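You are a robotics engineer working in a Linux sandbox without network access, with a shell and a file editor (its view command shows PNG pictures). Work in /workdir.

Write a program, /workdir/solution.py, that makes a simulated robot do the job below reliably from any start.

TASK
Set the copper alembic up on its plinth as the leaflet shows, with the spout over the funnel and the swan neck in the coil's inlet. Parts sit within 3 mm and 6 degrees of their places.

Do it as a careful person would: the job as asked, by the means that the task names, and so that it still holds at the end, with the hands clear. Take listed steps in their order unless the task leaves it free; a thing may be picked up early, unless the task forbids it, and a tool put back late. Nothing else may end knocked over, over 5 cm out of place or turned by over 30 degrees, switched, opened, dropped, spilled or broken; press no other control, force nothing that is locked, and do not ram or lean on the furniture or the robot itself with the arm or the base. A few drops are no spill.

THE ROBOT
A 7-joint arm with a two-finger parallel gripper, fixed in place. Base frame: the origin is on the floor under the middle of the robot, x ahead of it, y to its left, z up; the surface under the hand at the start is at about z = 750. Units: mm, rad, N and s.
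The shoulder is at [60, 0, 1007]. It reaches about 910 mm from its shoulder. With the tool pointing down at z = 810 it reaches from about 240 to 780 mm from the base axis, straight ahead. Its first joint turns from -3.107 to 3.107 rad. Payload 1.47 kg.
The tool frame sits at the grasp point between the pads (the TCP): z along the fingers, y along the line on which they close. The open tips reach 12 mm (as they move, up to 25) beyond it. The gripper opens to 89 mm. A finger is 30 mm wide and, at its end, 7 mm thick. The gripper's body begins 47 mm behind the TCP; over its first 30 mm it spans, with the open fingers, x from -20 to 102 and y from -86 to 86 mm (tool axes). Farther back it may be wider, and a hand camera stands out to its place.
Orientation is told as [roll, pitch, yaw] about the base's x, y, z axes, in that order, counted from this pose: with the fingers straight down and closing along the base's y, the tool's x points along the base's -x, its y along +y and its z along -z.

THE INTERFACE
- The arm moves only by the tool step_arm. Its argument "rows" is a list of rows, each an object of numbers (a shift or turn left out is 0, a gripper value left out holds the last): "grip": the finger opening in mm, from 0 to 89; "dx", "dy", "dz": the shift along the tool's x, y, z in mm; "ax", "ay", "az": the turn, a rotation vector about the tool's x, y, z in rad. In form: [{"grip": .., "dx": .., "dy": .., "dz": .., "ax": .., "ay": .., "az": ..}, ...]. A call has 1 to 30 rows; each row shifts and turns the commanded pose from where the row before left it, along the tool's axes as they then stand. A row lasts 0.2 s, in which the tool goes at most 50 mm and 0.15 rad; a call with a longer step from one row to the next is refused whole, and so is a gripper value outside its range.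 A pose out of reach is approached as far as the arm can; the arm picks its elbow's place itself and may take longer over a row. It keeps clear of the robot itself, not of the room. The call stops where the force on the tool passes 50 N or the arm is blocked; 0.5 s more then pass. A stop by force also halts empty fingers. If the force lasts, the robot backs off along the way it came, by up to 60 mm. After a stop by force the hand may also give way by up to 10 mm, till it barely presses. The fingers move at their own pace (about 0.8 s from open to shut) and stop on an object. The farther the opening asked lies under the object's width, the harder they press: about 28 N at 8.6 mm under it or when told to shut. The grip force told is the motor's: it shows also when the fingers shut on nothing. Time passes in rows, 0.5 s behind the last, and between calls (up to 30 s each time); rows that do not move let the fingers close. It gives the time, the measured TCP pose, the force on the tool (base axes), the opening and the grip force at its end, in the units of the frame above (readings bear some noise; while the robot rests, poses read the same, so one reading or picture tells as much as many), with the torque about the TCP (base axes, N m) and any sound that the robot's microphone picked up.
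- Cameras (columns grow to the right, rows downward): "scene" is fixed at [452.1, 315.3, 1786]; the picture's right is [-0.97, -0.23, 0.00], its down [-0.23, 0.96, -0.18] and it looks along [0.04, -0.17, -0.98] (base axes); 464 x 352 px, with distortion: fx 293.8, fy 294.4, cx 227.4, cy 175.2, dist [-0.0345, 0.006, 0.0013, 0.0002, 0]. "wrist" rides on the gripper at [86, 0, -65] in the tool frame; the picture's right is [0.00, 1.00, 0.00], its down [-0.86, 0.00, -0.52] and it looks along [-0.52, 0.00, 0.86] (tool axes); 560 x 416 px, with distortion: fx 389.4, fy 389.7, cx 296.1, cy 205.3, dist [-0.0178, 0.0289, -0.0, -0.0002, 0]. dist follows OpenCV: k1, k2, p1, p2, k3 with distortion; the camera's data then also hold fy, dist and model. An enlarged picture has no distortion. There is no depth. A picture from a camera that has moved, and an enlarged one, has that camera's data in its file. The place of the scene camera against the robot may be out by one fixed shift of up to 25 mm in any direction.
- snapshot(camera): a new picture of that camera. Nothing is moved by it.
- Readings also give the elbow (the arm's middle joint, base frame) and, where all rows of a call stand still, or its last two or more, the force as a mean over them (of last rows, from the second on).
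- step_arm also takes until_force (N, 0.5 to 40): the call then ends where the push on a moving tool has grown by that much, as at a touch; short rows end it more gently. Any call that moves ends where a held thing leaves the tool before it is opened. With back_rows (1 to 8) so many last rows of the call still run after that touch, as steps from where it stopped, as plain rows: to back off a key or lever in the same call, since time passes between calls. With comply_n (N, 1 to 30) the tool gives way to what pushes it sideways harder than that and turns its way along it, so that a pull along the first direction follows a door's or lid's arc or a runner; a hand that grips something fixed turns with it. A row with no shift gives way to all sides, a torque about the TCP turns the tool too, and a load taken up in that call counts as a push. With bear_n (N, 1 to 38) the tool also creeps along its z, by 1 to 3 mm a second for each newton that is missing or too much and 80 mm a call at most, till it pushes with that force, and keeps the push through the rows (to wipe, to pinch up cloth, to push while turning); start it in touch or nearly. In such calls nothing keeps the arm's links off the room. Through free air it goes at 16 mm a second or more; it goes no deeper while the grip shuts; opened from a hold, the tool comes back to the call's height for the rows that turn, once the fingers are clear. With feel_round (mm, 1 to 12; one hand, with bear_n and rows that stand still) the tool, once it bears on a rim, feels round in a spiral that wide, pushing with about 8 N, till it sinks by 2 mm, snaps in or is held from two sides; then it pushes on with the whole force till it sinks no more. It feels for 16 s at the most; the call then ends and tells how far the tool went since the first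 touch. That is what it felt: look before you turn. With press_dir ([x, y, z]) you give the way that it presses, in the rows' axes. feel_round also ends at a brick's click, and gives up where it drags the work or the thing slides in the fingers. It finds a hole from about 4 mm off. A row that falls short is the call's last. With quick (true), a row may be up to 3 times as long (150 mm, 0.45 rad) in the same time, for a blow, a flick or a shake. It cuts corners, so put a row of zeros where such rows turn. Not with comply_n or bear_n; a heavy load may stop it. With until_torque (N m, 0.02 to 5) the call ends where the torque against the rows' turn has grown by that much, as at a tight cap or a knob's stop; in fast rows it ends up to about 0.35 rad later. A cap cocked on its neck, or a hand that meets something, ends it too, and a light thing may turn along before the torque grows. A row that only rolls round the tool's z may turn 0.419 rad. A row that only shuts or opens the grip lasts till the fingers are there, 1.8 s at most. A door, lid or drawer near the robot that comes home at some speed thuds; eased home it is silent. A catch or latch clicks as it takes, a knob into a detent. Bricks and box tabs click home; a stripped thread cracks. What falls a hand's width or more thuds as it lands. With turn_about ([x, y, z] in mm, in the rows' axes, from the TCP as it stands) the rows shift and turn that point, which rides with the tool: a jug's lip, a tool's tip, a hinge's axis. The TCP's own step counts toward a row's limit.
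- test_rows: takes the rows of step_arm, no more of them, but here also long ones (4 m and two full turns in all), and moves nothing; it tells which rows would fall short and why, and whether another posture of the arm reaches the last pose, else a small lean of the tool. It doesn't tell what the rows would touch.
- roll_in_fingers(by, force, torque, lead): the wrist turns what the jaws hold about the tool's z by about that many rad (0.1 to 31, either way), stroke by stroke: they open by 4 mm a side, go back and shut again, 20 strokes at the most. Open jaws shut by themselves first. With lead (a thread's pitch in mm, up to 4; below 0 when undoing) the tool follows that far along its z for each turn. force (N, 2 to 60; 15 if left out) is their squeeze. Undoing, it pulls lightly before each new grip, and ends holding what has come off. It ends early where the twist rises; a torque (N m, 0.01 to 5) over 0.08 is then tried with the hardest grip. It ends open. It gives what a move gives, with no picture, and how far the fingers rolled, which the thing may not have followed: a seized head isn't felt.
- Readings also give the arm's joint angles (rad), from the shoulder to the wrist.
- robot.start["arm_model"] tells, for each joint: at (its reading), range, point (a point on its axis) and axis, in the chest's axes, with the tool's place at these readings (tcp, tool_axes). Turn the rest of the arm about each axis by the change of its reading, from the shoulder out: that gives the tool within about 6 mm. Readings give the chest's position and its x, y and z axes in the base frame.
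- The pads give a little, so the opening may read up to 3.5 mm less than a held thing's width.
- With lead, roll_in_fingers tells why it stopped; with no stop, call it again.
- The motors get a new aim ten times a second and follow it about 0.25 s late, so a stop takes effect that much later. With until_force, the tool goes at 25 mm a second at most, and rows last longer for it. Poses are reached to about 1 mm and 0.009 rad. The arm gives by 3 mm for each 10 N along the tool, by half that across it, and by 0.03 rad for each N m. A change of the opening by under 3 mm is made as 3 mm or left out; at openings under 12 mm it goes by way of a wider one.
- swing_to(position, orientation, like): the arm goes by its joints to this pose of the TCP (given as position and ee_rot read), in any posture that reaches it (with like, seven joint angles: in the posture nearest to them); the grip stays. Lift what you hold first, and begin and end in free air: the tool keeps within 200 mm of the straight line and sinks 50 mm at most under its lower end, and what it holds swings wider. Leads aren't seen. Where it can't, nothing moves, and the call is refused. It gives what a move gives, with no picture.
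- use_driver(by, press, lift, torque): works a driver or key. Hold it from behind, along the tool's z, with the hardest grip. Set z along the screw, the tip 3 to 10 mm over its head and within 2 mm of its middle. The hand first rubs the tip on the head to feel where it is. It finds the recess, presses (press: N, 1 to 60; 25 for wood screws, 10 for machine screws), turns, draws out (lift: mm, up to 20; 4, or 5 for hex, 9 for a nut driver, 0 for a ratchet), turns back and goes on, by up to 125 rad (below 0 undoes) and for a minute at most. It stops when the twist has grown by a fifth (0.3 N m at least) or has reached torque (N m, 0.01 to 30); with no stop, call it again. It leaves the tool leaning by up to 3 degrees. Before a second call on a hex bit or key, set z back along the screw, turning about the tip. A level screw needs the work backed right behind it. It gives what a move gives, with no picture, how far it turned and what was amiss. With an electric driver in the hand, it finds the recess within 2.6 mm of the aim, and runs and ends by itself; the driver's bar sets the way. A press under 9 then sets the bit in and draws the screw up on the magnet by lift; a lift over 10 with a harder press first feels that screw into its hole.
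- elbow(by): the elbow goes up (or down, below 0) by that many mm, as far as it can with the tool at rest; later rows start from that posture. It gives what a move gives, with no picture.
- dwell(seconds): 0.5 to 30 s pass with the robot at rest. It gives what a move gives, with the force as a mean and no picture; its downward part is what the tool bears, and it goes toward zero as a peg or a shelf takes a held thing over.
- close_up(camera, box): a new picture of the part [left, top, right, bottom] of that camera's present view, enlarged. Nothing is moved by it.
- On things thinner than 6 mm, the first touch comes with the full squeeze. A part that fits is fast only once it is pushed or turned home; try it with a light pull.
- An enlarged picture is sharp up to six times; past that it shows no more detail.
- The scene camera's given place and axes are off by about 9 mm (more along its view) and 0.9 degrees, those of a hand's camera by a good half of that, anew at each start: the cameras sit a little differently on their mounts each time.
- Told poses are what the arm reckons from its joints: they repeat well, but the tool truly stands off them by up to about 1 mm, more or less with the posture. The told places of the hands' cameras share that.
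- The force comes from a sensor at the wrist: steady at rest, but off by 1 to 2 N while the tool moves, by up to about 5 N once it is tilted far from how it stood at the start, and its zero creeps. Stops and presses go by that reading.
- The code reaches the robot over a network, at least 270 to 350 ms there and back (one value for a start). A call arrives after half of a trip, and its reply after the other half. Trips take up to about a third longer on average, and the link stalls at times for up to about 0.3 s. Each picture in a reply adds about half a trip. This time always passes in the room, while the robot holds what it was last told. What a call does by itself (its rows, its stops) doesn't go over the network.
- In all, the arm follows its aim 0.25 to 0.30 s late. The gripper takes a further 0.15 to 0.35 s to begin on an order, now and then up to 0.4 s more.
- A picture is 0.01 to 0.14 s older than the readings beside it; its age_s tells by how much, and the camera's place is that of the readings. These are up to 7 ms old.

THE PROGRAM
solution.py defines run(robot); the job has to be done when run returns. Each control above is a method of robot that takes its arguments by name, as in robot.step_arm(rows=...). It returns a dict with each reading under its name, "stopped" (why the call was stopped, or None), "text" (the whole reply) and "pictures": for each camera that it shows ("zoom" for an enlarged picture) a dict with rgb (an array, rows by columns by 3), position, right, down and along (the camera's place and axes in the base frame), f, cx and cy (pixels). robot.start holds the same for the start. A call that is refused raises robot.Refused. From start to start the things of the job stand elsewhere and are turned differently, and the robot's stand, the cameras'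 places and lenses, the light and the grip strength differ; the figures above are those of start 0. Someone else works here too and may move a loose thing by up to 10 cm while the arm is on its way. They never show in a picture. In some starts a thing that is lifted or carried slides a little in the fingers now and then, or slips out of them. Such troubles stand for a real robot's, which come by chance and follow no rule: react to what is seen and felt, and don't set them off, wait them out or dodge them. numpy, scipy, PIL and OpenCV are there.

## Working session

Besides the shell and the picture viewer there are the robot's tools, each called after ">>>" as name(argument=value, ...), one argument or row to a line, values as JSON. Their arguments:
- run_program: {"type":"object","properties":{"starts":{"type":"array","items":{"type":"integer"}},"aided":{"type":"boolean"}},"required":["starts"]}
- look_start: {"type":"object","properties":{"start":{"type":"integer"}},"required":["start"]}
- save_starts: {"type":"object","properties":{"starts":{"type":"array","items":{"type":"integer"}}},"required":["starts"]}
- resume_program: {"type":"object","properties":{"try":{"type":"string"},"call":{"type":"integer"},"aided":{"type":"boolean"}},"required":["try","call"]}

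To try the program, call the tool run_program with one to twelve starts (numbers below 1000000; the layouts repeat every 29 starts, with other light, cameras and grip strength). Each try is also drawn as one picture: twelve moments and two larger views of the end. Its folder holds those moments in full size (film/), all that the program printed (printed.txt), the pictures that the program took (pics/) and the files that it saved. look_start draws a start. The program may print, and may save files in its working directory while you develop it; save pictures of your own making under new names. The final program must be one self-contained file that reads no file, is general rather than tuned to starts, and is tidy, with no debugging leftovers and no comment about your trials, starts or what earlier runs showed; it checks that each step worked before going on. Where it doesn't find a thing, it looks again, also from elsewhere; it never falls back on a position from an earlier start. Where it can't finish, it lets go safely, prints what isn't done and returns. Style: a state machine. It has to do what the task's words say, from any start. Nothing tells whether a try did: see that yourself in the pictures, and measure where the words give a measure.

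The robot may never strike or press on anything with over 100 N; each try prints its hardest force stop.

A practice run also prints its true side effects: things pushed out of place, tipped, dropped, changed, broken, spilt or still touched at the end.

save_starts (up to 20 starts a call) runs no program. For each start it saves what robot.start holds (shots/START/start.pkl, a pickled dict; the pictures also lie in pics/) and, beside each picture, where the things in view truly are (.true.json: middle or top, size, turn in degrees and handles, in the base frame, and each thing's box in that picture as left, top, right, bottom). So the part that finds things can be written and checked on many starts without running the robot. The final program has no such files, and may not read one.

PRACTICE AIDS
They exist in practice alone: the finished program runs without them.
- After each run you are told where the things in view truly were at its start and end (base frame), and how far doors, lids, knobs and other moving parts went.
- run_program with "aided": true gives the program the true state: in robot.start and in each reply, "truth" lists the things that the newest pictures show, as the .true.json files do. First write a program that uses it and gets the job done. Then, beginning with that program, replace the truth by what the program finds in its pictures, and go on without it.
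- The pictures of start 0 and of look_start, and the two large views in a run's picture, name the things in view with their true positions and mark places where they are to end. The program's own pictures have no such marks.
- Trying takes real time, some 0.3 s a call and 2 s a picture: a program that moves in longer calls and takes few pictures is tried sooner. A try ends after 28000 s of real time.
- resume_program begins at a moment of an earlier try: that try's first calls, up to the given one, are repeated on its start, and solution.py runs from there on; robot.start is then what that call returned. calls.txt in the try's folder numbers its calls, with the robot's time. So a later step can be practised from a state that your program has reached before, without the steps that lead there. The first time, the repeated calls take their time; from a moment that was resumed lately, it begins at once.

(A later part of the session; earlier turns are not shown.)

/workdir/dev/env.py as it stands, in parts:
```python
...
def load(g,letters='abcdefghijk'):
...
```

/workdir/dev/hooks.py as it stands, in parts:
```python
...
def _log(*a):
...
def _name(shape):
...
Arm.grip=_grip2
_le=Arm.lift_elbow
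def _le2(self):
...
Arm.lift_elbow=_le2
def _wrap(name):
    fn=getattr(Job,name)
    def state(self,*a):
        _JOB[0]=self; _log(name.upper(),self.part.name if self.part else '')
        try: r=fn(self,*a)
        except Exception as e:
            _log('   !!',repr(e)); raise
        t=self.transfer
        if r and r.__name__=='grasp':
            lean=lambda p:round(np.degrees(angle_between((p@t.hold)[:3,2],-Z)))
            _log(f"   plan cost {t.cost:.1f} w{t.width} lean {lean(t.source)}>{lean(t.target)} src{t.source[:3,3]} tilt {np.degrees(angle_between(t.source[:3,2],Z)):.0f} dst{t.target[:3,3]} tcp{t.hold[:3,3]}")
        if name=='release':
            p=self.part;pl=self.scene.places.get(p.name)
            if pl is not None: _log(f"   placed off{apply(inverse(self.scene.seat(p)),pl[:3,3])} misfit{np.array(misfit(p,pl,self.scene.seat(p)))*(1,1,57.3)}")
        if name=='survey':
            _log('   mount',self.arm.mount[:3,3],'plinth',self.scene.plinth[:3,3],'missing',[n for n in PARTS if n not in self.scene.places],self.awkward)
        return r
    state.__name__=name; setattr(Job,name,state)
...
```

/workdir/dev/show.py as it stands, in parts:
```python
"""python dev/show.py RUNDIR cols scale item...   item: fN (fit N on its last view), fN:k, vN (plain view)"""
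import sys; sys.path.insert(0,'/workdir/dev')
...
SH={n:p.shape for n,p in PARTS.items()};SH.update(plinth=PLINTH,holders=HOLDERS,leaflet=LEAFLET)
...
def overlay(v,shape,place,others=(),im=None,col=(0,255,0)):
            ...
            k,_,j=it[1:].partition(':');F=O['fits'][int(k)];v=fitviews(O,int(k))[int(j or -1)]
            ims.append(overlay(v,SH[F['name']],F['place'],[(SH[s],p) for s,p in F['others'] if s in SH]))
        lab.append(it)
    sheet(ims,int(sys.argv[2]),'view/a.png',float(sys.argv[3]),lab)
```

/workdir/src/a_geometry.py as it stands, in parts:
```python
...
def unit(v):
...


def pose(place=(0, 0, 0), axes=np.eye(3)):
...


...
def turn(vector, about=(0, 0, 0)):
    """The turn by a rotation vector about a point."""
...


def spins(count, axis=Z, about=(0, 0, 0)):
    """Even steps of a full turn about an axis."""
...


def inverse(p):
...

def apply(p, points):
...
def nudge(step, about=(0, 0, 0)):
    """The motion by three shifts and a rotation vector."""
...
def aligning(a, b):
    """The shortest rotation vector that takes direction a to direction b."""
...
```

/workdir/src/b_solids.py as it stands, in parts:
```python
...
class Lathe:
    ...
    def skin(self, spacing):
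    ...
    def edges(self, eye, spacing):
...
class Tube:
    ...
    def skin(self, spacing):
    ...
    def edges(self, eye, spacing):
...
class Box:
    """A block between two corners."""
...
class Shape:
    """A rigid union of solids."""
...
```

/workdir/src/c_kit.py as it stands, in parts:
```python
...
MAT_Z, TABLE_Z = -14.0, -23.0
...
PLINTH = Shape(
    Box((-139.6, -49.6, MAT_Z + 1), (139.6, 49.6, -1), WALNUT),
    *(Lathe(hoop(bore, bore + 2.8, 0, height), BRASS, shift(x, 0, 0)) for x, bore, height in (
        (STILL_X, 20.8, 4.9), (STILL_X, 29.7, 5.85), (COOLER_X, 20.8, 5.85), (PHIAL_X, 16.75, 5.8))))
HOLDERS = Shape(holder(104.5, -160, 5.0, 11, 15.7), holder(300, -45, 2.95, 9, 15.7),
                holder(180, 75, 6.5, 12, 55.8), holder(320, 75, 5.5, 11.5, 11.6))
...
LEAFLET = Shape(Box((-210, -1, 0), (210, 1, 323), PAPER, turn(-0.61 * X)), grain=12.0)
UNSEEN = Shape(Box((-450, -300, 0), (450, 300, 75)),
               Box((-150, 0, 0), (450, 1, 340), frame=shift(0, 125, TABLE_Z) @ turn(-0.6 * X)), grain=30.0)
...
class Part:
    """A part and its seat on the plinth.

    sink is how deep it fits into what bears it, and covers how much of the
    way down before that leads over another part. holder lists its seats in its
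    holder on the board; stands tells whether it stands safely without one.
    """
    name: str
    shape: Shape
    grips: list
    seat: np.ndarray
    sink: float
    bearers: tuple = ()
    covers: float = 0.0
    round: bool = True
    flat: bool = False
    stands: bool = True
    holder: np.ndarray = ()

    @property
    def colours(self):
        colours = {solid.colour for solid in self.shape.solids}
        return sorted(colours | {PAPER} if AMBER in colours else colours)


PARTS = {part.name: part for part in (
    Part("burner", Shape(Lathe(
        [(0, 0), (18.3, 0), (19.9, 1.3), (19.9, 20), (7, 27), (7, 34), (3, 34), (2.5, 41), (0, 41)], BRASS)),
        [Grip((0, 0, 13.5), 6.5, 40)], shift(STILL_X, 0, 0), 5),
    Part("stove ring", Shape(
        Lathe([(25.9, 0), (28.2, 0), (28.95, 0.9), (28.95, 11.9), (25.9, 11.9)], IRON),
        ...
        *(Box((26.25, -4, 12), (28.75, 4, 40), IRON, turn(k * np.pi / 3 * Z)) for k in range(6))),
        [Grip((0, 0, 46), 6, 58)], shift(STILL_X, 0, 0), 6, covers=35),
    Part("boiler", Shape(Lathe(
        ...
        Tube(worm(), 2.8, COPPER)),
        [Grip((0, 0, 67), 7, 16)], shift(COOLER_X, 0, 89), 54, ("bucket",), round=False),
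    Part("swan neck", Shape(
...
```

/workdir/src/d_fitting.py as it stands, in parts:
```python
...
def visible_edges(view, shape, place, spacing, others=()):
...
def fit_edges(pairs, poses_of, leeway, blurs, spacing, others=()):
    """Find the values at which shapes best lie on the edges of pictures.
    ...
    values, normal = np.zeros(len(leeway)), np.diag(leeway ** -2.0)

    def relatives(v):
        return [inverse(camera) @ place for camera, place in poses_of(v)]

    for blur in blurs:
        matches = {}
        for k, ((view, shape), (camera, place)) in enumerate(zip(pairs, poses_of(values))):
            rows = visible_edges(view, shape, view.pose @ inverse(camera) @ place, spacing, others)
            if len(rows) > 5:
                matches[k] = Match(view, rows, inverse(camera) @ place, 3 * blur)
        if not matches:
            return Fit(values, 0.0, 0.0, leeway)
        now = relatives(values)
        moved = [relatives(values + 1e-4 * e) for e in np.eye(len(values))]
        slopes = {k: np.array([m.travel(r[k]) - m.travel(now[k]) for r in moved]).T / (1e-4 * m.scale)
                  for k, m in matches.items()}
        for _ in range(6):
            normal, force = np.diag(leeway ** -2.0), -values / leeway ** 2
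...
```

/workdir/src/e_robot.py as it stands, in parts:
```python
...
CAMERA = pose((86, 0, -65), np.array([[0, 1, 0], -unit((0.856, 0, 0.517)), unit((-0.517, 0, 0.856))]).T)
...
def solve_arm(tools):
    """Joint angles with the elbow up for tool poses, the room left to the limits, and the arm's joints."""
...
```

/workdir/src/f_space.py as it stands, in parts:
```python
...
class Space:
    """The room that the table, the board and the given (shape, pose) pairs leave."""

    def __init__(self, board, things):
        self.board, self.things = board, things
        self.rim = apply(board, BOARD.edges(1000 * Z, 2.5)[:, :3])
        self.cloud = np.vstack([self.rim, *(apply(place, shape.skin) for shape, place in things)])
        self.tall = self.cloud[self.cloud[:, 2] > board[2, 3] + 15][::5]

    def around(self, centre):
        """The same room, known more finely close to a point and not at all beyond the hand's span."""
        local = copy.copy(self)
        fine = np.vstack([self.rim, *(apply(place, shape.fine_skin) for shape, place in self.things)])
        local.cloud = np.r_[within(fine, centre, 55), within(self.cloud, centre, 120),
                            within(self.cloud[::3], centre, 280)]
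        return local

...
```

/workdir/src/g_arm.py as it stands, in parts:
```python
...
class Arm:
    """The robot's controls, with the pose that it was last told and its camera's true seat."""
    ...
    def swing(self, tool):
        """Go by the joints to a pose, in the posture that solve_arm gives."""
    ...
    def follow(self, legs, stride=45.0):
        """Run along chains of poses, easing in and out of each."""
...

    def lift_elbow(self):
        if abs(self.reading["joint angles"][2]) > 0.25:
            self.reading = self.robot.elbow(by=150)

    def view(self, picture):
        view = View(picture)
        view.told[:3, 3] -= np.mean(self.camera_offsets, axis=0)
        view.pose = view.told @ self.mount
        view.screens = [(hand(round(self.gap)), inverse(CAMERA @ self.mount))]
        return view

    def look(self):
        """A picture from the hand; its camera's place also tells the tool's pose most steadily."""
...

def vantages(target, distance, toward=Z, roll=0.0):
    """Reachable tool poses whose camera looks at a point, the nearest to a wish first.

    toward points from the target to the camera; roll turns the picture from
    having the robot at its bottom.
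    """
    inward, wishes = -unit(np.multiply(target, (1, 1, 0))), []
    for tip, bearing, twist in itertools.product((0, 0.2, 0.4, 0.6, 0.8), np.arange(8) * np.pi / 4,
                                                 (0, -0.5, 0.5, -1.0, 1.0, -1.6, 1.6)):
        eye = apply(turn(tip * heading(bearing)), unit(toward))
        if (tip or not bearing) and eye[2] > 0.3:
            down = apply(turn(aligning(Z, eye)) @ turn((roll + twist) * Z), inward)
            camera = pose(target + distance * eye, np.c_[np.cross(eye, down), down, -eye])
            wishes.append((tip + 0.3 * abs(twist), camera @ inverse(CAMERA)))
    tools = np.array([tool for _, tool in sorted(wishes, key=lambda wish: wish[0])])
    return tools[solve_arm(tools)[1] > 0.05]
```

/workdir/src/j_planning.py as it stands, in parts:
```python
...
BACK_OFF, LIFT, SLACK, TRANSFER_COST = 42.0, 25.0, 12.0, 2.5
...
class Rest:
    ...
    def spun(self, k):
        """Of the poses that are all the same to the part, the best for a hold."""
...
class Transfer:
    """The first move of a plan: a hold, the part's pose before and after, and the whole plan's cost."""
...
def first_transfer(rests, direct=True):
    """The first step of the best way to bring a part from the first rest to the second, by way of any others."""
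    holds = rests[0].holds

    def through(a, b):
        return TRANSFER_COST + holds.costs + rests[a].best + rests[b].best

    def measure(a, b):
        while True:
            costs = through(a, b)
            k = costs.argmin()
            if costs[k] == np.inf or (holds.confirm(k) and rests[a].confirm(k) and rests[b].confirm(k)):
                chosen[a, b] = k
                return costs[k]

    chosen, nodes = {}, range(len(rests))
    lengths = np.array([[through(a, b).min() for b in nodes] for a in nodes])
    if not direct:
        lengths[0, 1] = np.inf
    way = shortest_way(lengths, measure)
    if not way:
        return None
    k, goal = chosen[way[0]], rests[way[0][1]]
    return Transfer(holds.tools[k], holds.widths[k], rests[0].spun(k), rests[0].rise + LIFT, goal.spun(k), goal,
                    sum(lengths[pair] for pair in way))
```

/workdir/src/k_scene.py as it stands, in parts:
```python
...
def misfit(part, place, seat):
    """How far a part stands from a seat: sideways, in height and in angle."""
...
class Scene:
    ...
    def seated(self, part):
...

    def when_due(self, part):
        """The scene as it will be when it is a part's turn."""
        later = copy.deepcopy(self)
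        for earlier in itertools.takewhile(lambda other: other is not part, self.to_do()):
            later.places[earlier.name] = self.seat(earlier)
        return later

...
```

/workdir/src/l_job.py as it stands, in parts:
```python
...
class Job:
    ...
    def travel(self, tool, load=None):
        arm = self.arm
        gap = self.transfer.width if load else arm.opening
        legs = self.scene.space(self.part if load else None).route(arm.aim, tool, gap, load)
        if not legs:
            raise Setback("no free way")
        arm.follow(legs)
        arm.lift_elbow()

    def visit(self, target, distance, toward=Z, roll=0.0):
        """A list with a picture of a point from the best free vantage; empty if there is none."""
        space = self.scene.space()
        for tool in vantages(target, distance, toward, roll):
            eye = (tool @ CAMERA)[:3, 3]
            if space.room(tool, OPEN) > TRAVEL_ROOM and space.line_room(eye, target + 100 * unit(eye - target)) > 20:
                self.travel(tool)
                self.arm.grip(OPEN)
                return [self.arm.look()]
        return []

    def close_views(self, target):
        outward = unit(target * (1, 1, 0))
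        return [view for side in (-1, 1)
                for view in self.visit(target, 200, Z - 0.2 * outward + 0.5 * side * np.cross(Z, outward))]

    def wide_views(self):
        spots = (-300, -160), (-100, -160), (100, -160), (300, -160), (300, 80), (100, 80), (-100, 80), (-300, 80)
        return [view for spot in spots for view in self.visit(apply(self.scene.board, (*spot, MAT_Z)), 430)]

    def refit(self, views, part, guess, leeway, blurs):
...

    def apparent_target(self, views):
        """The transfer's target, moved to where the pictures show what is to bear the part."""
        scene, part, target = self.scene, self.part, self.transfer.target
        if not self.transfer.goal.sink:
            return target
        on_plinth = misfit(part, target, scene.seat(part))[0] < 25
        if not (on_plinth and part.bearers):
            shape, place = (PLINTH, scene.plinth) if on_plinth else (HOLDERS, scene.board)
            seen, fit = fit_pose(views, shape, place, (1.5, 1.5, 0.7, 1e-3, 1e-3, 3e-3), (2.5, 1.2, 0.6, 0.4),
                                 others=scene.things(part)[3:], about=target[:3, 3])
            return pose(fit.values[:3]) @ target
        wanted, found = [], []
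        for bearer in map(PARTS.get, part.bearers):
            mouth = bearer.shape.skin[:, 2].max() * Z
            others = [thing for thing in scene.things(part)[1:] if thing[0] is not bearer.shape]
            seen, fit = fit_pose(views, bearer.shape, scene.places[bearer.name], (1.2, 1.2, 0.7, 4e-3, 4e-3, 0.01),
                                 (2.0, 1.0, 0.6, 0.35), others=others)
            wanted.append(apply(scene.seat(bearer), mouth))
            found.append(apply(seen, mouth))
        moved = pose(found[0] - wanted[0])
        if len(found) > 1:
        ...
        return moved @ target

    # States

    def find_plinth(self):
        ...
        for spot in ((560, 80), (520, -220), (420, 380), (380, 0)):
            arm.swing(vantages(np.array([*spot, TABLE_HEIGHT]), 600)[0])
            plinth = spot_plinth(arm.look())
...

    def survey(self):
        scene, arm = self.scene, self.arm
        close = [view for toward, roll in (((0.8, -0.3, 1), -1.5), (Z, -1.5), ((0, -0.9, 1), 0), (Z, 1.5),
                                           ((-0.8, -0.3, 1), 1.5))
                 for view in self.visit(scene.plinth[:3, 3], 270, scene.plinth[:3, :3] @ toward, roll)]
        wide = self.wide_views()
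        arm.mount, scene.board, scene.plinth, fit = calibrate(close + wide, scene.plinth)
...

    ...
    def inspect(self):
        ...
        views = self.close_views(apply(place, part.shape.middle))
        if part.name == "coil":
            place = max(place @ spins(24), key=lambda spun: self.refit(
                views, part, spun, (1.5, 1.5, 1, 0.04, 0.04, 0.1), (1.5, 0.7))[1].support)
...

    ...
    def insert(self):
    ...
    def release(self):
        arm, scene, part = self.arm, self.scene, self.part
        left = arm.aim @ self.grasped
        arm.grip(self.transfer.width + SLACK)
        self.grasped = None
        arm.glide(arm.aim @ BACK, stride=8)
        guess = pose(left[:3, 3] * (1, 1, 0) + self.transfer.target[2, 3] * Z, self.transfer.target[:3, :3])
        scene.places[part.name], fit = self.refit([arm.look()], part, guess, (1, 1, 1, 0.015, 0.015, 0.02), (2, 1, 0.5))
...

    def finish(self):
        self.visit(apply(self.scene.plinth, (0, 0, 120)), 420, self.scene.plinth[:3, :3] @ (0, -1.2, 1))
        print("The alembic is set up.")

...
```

View /workdir/view/a.png

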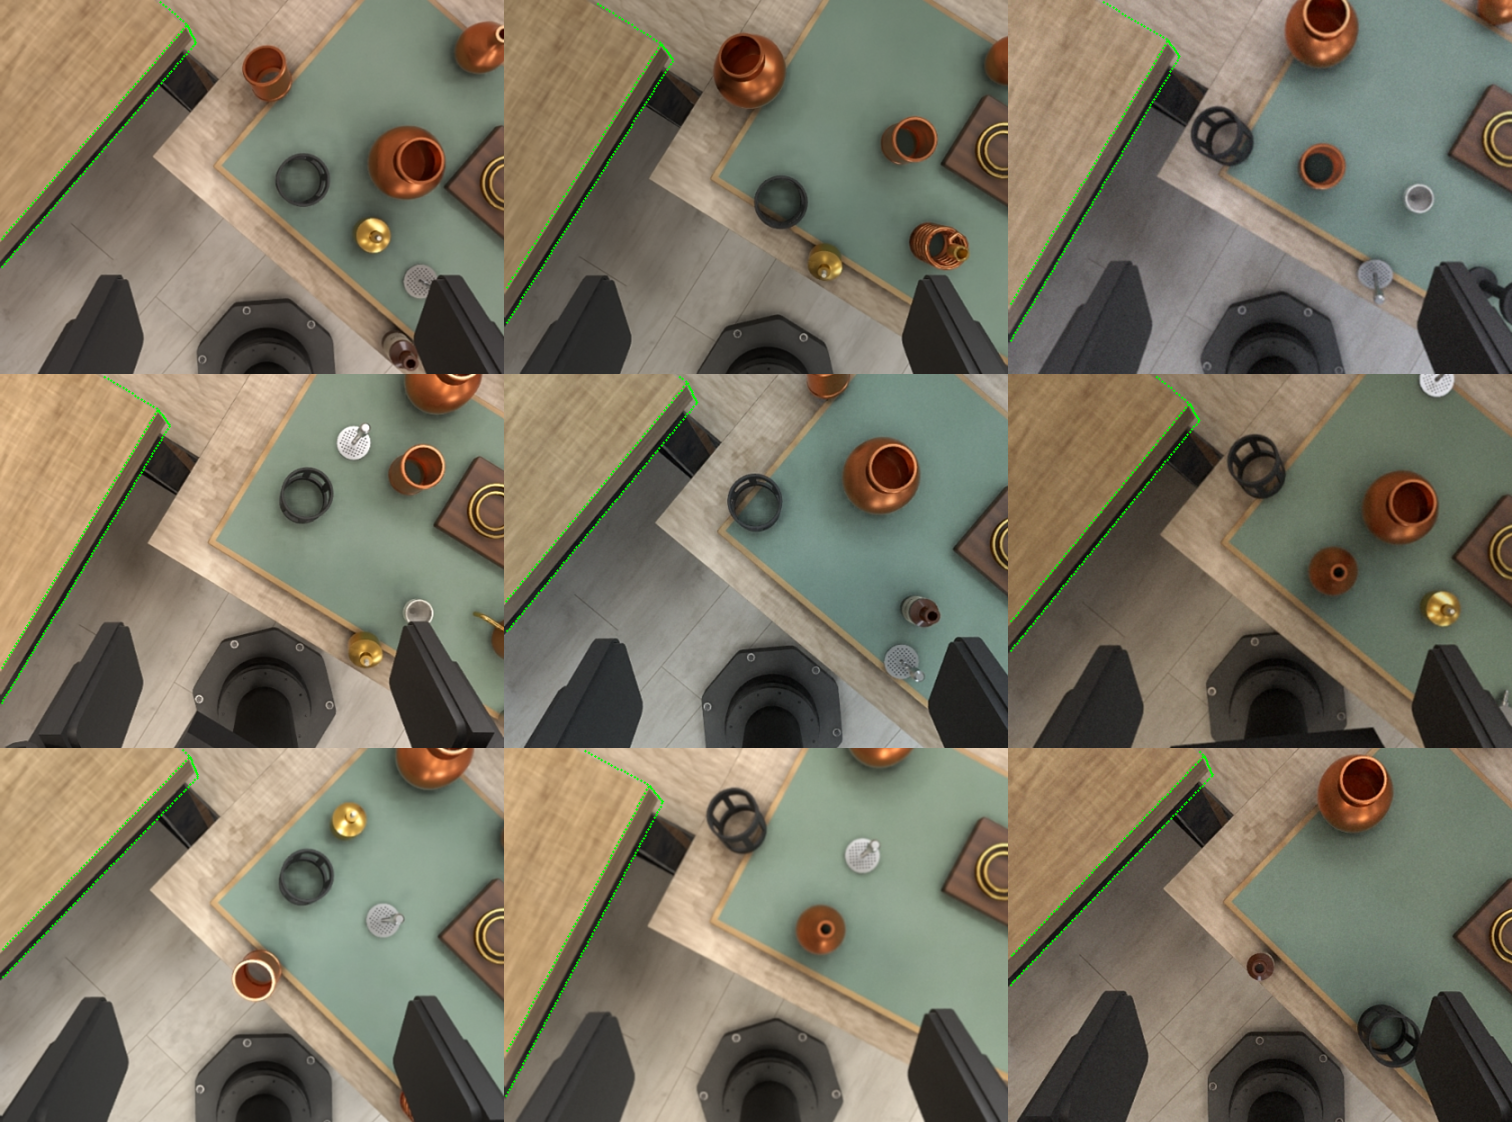

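```bash
cd /workdir
python - <<'EOF'
s=open('src/c_kit.py').read()
s=s.replace("UNSEEN = ","BENCH = Shape(Box((-640, -600, TABLE_Z), (-435, -127, 132)), grain=10.0)\nUNSEEN = ")
s=s.replace("    flat: bool = False\n","    flat: bool = False\n    phases: np.ndarray = (np.eye(4),)\n")
s=s.replace("6, covers=35),","6, covers=35, phases=spins(36)[:6]),").replace('54, ("bucket",), round=False),','54, ("bucket",), round=False,\n        phases=spins(24)),')
open('src/c_kit.py','w').write(s)

s=open('src/f_space.py').read()
s=s.replace("self.board, self.things = board, things","self.board, self.things = board, [*things, (BENCH, board)]").replace("for shape, place in things)])\n        self.tall","for shape, place in self.things)])\n        self.tall")
s=s.replace("The room that the table, the board and","The room that the table, the bench beside it, the board and")
open('src/f_space.py','w').write(s)

s=open('src/j_planning.py').read()
s=s.replace('''    return Transfer(holds.tools[k], holds.widths[k], rests[0].spun(k), rests[0].rise + LIFT, goal.spun(k), goal,
''','''    source = rests[0].places[0]
    spin = inverse(source) @ rests[0].spun(k)
    return Transfer(spin @ holds.tools[k], holds.widths[k], source, rests[0].rise + LIFT, goal.spun(k) @ inverse(spin), goal,
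''')
open('src/j_planning.py','w').write(s)

s=open('src/g_arm.py').read()
old=s[s.index("def vantages"):]
s=s.replace(old,'''def vantages(target, distance, lean, roll):
    """Reachable tool poses whose camera looks at a point, the nearest to a wish first.

    The fingers lean away from the robot; without a roll the camera is on their far side.
    """
    bearing, wishes = np.arctan2(target[1], target[0]), []
    for more, aside, twist in itertools.product(np.arange(-4, 7) * 0.15, (0, -0.3, 0.3), (0, -0.4, 0.4, -0.8, 0.8)):
        tool = (turn(bearing * Z) @ turn(aside * X) @ turn((np.pi - lean - more) * Y)
                @ turn((np.pi + roll + twist) * Z))
        wishes.append((abs(more) + abs(aside) + 0.6 * abs(twist),
                       pose(target - apply(tool @ CAMERA, distance * Z)) @ tool))
    tools = np.array([tool for _, tool in sorted(wishes, key=lambda wish: wish[0])])
    return tools[solve_arm(tools)[1] > 0.05]
''')
old=s[s.index("    def lift_elbow"):s.index("    def view(")]
s=s.replace(old,"")
open('src/g_arm.py','w').write(s)

s=open('src/k_scene.py').read()
s=s.replace('''    def when_due(self''','''    def register(self, views, without):
        """Move the plinth and what is seated on it to where the pictures show them."""
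        names = [part.name for part in PARTS.values() if part is not without and self.seated(part)]
        things = [(PLINTH, self.plinth), *((PARTS[name].shape, self.places[name]) for name in names)]
        motion, fit = fit_group(views, things, self.seat(without)[:3, 3], self.things(without)[3:])
        self.plinth = motion @ self.plinth
        self.places.update({name: motion @ self.places[name] for name in names})
        return fit

    def borne(self, part):
        """The motion that takes a part's seat to where its bearers stand."""
        bearers = [PARTS[name] for name in part.bearers]
        mouths = [bearer.shape.skin[:, 2].max() * Z for bearer in bearers]
        wanted = [apply(self.seat(bearer), mouth) for bearer, mouth in zip(bearers, mouths)]
        found = [apply(self.places[bearer.name], mouth) for bearer, mouth in zip(bearers, mouths)]
        motion = pose((found[0] - wanted[0]) * (1, 1, 0)) if bearers else np.eye(4)
        if len(bearers) > 1:
            motion = motion @ turn(aligning(*((b - a) * (1, 1, 0) for a, b in (wanted, found))), wanted[0])
            motion = pose((found[1] - apply(motion, wanted[1])) * (0.25, 0.25, 0)) @ motion
        return motion

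    def when_due(self''')
open('src/k_scene.py','w').write(s)

s=open('src/d_fitting.py').read()
s+='''

def fit_group(views, things, about, others):
    """The small shift and level turn about a point that brings (shape, pose) pairs onto the pictures' edges."""
    def motion(values):
        return nudge([*values[:3], 0, 0, values[3]], about)

    def poses_of(values):
        moved = motion(values)
        return [(view.pose, moved @ place) for view in views for _, place in things]

    fit = fit_edges([(view, shape) for view in views for shape, _ in things], poses_of, (1, 1, 0.6, 0.002),
                    (1.5, 0.8, 0.4), 2.0, others)
    return motion(fit.values), fit
'''
s=s.replace('''            rows = visible_edges(view, shape, view.pose @ inverse(camera) @ place, spacing, others)
''','''            rows = visible_edges(view, shape, view.pose @ inverse(camera) @ place, spacing,
                                 [other for other in others if other[0] is not shape])
''')
open('src/d_fitting.py','w').write(s)

s=open('src/l_job.py').read()
s=s.replace('''        arm.follow(legs)
        arm.lift_elbow()
''','''        if load:
            return arm.follow(legs)
        for leg in legs:
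            try:
                arm.swing(leg[-1])
            except self.robot.Refused as why:
                _log('   refused',why)
                arm.follow([leg])
''')
s=s.replace("def visit(self, target, distance, toward=Z, roll=0.0):","def visit(self, target, distance, lean=0.54, roll=0.0):").replace("vantages(target, distance, toward, roll)","vantages(target, distance, lean, roll)")
old=s[s.index("        outward = unit(target * (1, 1, 0))"):s.index("    def wide_views")]
s=s.replace(old,"        return self.visit(target, 200, 0.2, -1.0) + self.visit(target, 200, 0.2, 1.0)\n\n")
old=s[s.index("    def apparent_target"):s.index("    # States")]
s=s.replace(old,'''    def apparent_target(self, views):
        """The transfer's target, moved to where the pictures show what is to bear the part."""
        scene, part, target = self.scene, self.part, self.transfer.target
        if not self.transfer.goal.sink:
            return target
        if misfit(part, target, scene.seat(part))[0] > 25:
            return fit_group(views, [(HOLDERS, scene.board)], target[:3, 3], scene.things(part)[3:])[0] @ target
        scene.register(views, part)
        seat = scene.seat(part)
        return scene.borne(part) @ (pose(seat[:3, 3], target[:3, :3]) if part.round else seat)

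''')
s=s.replace("TABLE_HEIGHT]), 600)[0])","TABLE_HEIGHT]), 600, 0.54, 0)[0])")
old=s[s.index("        close = [view for toward"):s.index("        wide = self.wide_views()")]
s=s.replace(old,'''        close = [view for lean, roll in ((0.3, -2.2), (0.6, -1.2), (1.2, 0), (0, 0), (0.6, 1.2), (0.3, 2.2))
                 for view in self.visit(scene.plinth[:3, 3], 270, lean, roll)]
''')
s=s.replace('''        if part.name == "coil":
            place = max(place @ spins(24), key=lambda spun''','''        if len(part.phases) > 1:
            place = max(place @ part.phases, key=lambda spun''')
old=s[s.index("        guess = pose(left"):s.index("    def finish")]
s=s.replace(old,'''        views = [arm.look()]
        scene.places[part.name] = guess = self.transfer.target
        if misfit(part, guess, scene.seat(part))[0] < 25:
            scene.register(views, part)
            guess = scene.borne(part) @ pose(scene.seat(part)[:3, 3], guess[:3, :3])
        scene.places[part.name], fit = self.refit(views, part, guess, (0.7, 0.7, 0.3, 0.005, 0.005, 0.02), (1.5, 0.8, 0.4))
        return self.choose

''').replace("        left = arm.aim @ self.grasped\n","")
s=s.replace("420, self.scene.plinth[:3, :3] @ (0, -1.2, 1))","420, 1.3)")
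open('src/l_job.py','w').write(s)

s=open('dev/hooks.py').read()
old=s[s.index("_le=Arm.lift_elbow"):s.index("def _wrap")]
s=s.replace(old,'''_sw=Arm.swing
def _sw2(self,tool):
    t0=self.reading['time_s'];q0=np.array(self.reading['joint angles']);_sw(self,tool);q=np.array(self.reading['joint angles'])
    dq=q-solve_arm(tool)[0][0];e=self.aim[:3,3]-tool[:3,3]
    if _VERBOSE or np.abs(dq).max()>.15 or np.linalg.norm(e)>3 or self.reading['stopped']: _log(f"   swing {self.reading['time_s']-t0:.1f}s move {np.abs(q-q0).max():.2f} dq{dq} e{e} {self.reading['stopped']}")
Arm.swing=_sw2
_VERBOSE=True
_fg=fit_group
def fit_group(views,things,about,others):
    m,fit=_fg(views,things,about,others);k=len(_FITS)
    _FITS.append(dict(chain=['group'],name=[_name(s) for s,_ in things],place=[m@p for _,p in things],guess=[p for _,p in things],about=about,support=fit.support,
            views=[(v.number,v.pose,[(_name(s) if isinstance(s,Shape) else float(2*s.blocks[0,0,1]),p) for s,p in v.screens]) for v in views],others=[(_name(s),p) for s,p in others]))
    _log(f"   fit{k} group {len(things)} v{[v.number for v in views]} sup {fit.support:.2f} n {fit.count:4.0f} d{fit.values[:3]} r{np.degrees(fit.values[3]):.2f} sd{fit.spread[:3]}")
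    return m,fit
''')
open('dev/hooks.py','w').write(s)
s=open('dev/show.py').read()
s=s.replace('''            ims.append(overlay(v,SH[F['name']],F['place'],[(SH[s],p) for s,p in F['others'] if s in SH]))
''','''            im=None
            for n,pl in (zip(F['name'],F['place']) if isinstance(F['name'],list) else [(F['name'],F['place'])]):
                im=overlay(v,SH[n],pl,[(SH[s],p) for s,p in F['others'] if s in SH and s!=n],im)
            ims.append(im)
''')
open('dev/show.py','w').write(s)
EOF
python - <<'EOF'
import sys; sys.path.insert(0,'/workdir/dev')
from env import *; load(globals(),'abcdefghijk')
for a in (((560,80,750),600,.54,0),((600,0,773),270,.3,-2.2),((600,0,773),270,1.2,0),((750,0,773),270,0,0),((880,100,780),200,.2,1),((320,100,780),200,.2,1),((320,-180,759),430,.54,0)):
    v=vantages(np.array(a[0],float),*a[1:]);t=v[0];print(a,len(v),t[:3,3],t[:3,2],(t@CAMERA)[:3,2],solve_arm(t)[0])
EOF
python dev/build.py abcdefghijkl dev/hooks.py
export OMP_NUM_THREADS=1 OPENBLAS_NUM_THREADS=1; (timeout 570 python dev/t_plan.py 0 2 3 4 7 9 12 13 14 >/tmp/o1 2>&1 & timeout 570 python dev/t_plan.py 15 16 19 21 22 24 25 27 28 >/tmp/o2 2>&1; wait); cat /tmp/o1 /tmp/o2 | sed 's/|ther.*//'
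```

```text
((560, 80, 750), 600, 0.54, 0) 74 [ 522.04   74.58 1250.03] [ 0.51  0.07 -0.86] [-0. -0. -1.] [[ 0.17 -0.36  0.    1.79 -0.01  1.17  0.03]]
((600, 0, 773), 270, 0.3, -2.2) 75 [520.78  43.33 922.38] [ 0.3   0.   -0.96] [ 0.54 -0.42 -0.73] [[ 0.1  -0.15  0.    2.44 -0.06  0.55 -2.05]]
((600, 0, 773), 270, 1.2, 0) 10 [550.43  49.46 932.89] [ 0.56 -0.24 -0.79] [ 0.06 -0.3  -0.95] [[ 0.14 -0.12  0.    2.46 -1.02  0.39  0.93]]
((750, 0, 773), 270, 0, 0) 55 [778.16   0.   945.26] [ 0.15  0.   -0.99] [-0.38 -0.   -0.92] [[ 0.    0.85  0.    0.89 -0.    1.25 -0.  ]]
((880, 100, 780), 200, 0.2, 1) 27 [839.26  80.64 877.7 ] [ 0.48  0.05 -0.88] [ 0.12  0.45 -0.89] [[0.1  0.89 0.   1.18 0.01 0.58 0.98]]
((320, 100, 780), 200, 0.2, 1) 65 [328.26  87.24 886.53] [ 0.05  0.01 -1.  ] [-0.36  0.34 -0.87] [[ 0.31 -0.61  0.    2.84 -0.    0.86  1.01]]
((320, -180, 759), 430, 0.54, 0) 90 [ 329.45 -185.32 1091.14] [ 0.33 -0.19 -0.92] [-0.13  0.07 -0.99] [[-0.63 -0.84  0.    2.5   0.05  1.1  -0.13]]
0 653 29s [14s {'ther': 9.6}]
2 752 38s [13s {'helm': inf, 'ther': 18.2}]|EARLY|helm 8.0 w57 30>30 mat|burn 4.6 w40 13>20|siev 4.4 w12 13>30
3 604 27s [13s {'ther': 9.6}]|burn 5.1 w40 30>30
4 703 25s [11s {'ther': 9.9}]|burn 4.6 w40 10>30|siev 4.4 w12 9>30|helm 4.6 w57 25>40
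7 703 28s [13s {'ther': 9.7}]|siev 4.4 w12 4>20|helm 4.8 w57 45>60
9 603 38s [14s {'ther': 9.5}]|siev 4.5 w12 14>30
12 603 38s [13s {'ther': 14.7}]|funn 4.6 w32 2>70
13 553 30s [15s {'ther': 15.5}]|EARLY
14 604 53s [22s {'helm': 9.3, 'ther': 9.8}]|helm 9.3 w57 26>28 mat|helm 4.5 w57 33>90
15 704 29s [15s {'ther': 9.1}]|helm 5.5 w18 70>70
16 653 28s [13s {'ther': 9.6}]|siev 4.4 w12 9>30
19 603 25s [12s {}]
21 653 25s [12s {'ther': 9.2}]|burn 5.2 w40 27>50
22 654 36s [13s {'ther': 9.0}]|siev 4.4 w12 15>30
24 703 43s [14s {'ther': 9.5}]|burn 4.6 w40 16>30|siev 4.4 w12 13>30
25 653 29s [13s {'ther': 14.5}]|funn 5.9 w32 4>70
27 391 33s [15s {'ther': 15.0}]
28 654 39s [14s {'ther': 14.8}]
```

>>> run_program(
  starts=[1,5,4],
)

```text
start 1: the program ran to its end; ended at 631 s after 323 calls; force stops 0; side effects: st gauge is still touched; picture: runs/013_start1/film.png
truly, at the start (base frame, mm): spirit burner middle [651.0, 127.0, 779.0], turned 150.0 degrees; stove ring middle [400.0, 283.0, 785.0], turned -166.0 degrees; copper boiler middle [518.0, 346.0, 792.0], turned 168.0 degrees; copper column middle [636.0, 278.0, 783.0], turned -128.0 degrees; petal sieve middle [420.0, -58.0, 786.0], turned 6.0 degrees; onion helmet middle [488.0, 211.0, 789.0], turned 105.0 degrees; cooler pedestal middle [461.0, -136.0, 802.0], turned -87.0 degrees; receiver phial middle [525.0, -247.0, 785.0], turned -67.0 degrees; phial funnel middle [379.0, -336.0, 776.0], turned 61.0 degrees; cooling bucket middle [473.0, -388.0, 786.0], turned 3.0 degrees; cooling coil middle [322.0, -181.0, 792.0], turned 20.0 degrees; swan neck pipe middle [629.0, -248.0, 801.0], turned -90.0 degrees; dial thermometer middle [677.0, -320.0, 772.0], turned 77.0 degrees; alembic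 kit board middle [506.0, 0.0, 783.0], turned -90.0 degrees; walnut plinth middle [554.0, 0.0, 769.0], turned -90.0 degrees
truly, at the end (base frame, mm): copper boiler middle [553.0, 91.0, 853.0], turned 152.0 degrees; copper column middle [553.0, 91.0, 903.0], turned -143.0 degrees; onion helmet middle [553.0, 92.0, 949.0], turned 90.0 degrees; cooler pedestal middle [554.0, -49.0, 816.0], turned -72.0 degrees; receiver phial middle [554.0, -109.0, 799.0], turned -97.0 degrees; phial funnel middle [554.0, -108.0, 830.0], turned 47.0 degrees; cooling bucket middle [554.0, -66.0, 885.0], turned -90.0 degrees; cooling coil middle [554.0, -47.0, 899.0], turned -96.0 degrees; swan neck pipe middle [554.0, 25.0, 965.0], turned -89.0 degrees; dial thermometer middle [555.0, 92.0, 1025.0], turned 90.0 degrees; walnut plinth middle [554.0, 0.0, 769.0], turned -90.0 degrees; alembic kit board middle [506.0, 0.0, 783.0], turned -90.0 degrees; alembic leaflet middle [838.0, -182.0, 883.0], turned -102.0 degrees
insert: the thermometer stands 12.4 mm short
Not done: thermometer

start 5: the program ran to its end; ended at 381 s after 191 calls; force stops 0; side effects: none; picture: runs/013_start5/film.png
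truly, at the start (base frame, mm): spirit burner middle [461.0, 221.0, 779.0], turned 51.0 degrees; stove ring middle [429.0, 351.0, 785.0], turned 51.0 degrees; copper boiler middle [588.0, 351.0, 792.0], turned -161.0 degrees; copper column middle [717.0, 109.0, 774.0], turned 158.0 degrees; petal sieve middle [345.0, 352.0, 786.0], turned -5.0 degrees; onion helmet middle [549.0, 203.0, 789.0], turned -32.0 degrees; cooler pedestal middle [391.0, -185.0, 802.0], turned -157.0 degrees; receiver phial middle [316.0, -211.0, 776.0], turned 97.0 degrees; phial funnel middle [407.0, 41.0, 776.0], turned 176.0 degrees; cooling bucket middle [436.0, -388.0, 783.0], turned 140.0 degrees; cooling coil middle [572.0, -298.0, 796.0], turned -23.0 degrees; swan neck pipe middle [629.0, -248.0, 801.0], turned -90.0 degrees; dial thermometer middle [377.0, -62.0, 765.0], turned 14.0 degrees; alembic kit board middle [506.0, 0.0, 783.0], turned -90.0 degrees; walnut plinth middle [553.0, 0.0, 769.0], turned -90.0 degrees; alembic leaflet middle [806.0, -186.0, 883.0], turned -87.0 degrees
truly, at the end (base frame, mm): spirit burner middle [553.0, 90.0, 793.0], turned 35.0 degrees; stove ring middle [554.0, 91.0, 799.0], turned 90.0 degrees; copper boiler middle [554.0, 91.0, 853.0], turned -176.0 degrees; copper column middle [554.0, 91.0, 903.0], turned 159.0 degrees; onion helmet middle [554.0, 91.0, 949.0], turned -62.0 degrees; cooler pedestal middle [553.0, -49.0, 816.0], turned -127.0 degrees; receiver phial middle [316.0, -211.0, 776.0], turned 97.0 degrees; phial funnel middle [407.0, 41.0, 776.0], turned 176.0 degrees; cooling bucket middle [436.0, -388.0, 783.0], turned 140.0 degrees; cooling coil middle [572.0, -298.0, 796.0], turned -23.0 degrees; swan neck pipe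 middle [629.0, -248.0, 801.0], turned -90.0 degrees; dial thermometer middle [377.0, -62.0, 765.0], turned 14.0 degrees; walnut plinth middle [554.0, 0.0, 769.0], turned -90.0 degrees; alembic kit board middle [506.0, 0.0, 783.0], turned -90.0 degrees; alembic leaflet middle [806.0, -186.0, 883.0], turned -87.0 degrees
choose: the phial is not to be seen
Not done: phial, funnel, bucket, coil, swan neck, thermometer

start 4: the program ran to its end; ended at 667 s after 337 calls; force stops 0; side effects: none; picture: runs/013_start4/film.png
truly, at the start (base frame, mm): spirit burner middle [474.0, -72.0, 775.0], turned -15.0 degrees; stove ring middle [531.0, 382.0, 783.0], turned -107.0 degrees; copper boiler middle [696.0, 348.0, 792.0], turned -138.0 degrees; copper column middle [559.0, 268.0, 783.0], turned 26.0 degrees; petal sieve middle [473.0, 140.0, 783.0], turned 76.0 degrees; onion helmet middle [847.0, 181.0, 784.0], turned -50.0 degrees; cooler pedestal middle [539.0, 25.0, 802.0], turned -63.0 degrees; receiver phial middle [740.0, -224.0, 785.0], turned 179.0 degrees; phial funnel middle [585.0, 153.0, 776.0], turned -77.0 degrees; cooling bucket middle [528.0, -351.0, 790.0], turned 89.0 degrees; cooling coil middle [592.0, -178.0, 796.0], turned -159.0 degrees; swan neck pipe middle [779.0, -248.0, 801.0], turned -90.0 degrees; dial thermometer middle [643.0, -271.0, 765.0], turned -147.0 degrees; alembic kit board middle [656.0, 0.0, 783.0], turned -90.0 degrees; walnut plinth middle [703.0, 0.0, 769.0], turned -90.0 degrees
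truly, at the end (base frame, mm): stove ring middle [703.0, 90.0, 799.0], turned 75.0 degrees; copper boiler middle [703.0, 91.0, 853.0], turned -153.0 degrees; copper column middle [702.0, 91.0, 903.0], turned 11.0 degrees; onion helmet middle [703.0, 91.0, 949.0], turned -95.0 degrees; cooler pedestal middle [703.0, -50.0, 816.0], turned -63.0 degrees; receiver phial middle [704.0, -108.0, 799.0], turned -130.0 degrees; phial funnel middle [705.0, -108.0, 830.0], turned -167.0 degrees; cooling bucket middle [703.0, -67.0, 885.0], turned -89.0 degrees; cooling coil middle [702.0, -50.0, 899.0], turned -89.0 degrees; swan neck pipe middle [702.0, 22.0, 965.0], turned -90.0 degrees; dial thermometer middle [703.0, 91.0, 1012.0], turned 90.0 degrees; alembic kit board middle [656.0, 0.0, 783.0], turned -90.0 degrees; walnut plinth middle [704.0, 0.0, 769.0], turned -90.0 degrees
The alembic is set up.
```

```bash
cd /workdir && wc -l src/* dev/* 2>/dev/null; ls runs | tail -20
```

```text
     88 src/a_geometry.py
    210 src/b_solids.py
    141 src/c_kit.py
    176 src/d_fitting.py
    108 src/e_robot.py
    119 src/f_space.py
     93 src/g_arm.py
     48 src/h_board.py
    236 src/i_survey.py
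    138 src/j_planning.py
    120 src/k_scene.py
    214 src/l_job.py
    104 dev/B0.pkl
     80 dev/B1.pkl
     48 dev/S0.pkl
    130 dev/ba.py
     41 dev/ba0.py
      4 dev/build.py
   2801 dev/colours.pkl
      8 dev/env.py
     89 dev/hooks.py
     79 dev/layouts.pkl
     33 dev/layouts.py
     81 dev/lib0.py
     22 dev/models0.py
     23 dev/models1.py
     15 dev/mont.py
     13 dev/mounts.pkl
     34 dev/rect.py
    240 dev/ref.pkl
     21 dev/ref.py
     14 dev/sheet.py
     30 dev/show.py
     14 dev/stitch.py
     10 dev/t1.py
     20 dev/t2.py
     32 dev/t3.py
     47 dev/t4.py
     21 dev/t_dbg.py
     27 dev/t_find.py
     27 dev/t_plan.py
     10 dev/t_sc.py
      1 dev/tf.sh
     22 dev/tools.py
     31 dev/x1.py
     32 dev/x2.py
   5895 total
010_start122
010_start143
011_start117
011_start118
011_start119
011_start120
011_start123
011_start128
011_start130
011_start131
011_start134
011_start135
011_start141
011_start142
012_start1
012_start4
012_start5
013_start1
013_start4
013_start5
```

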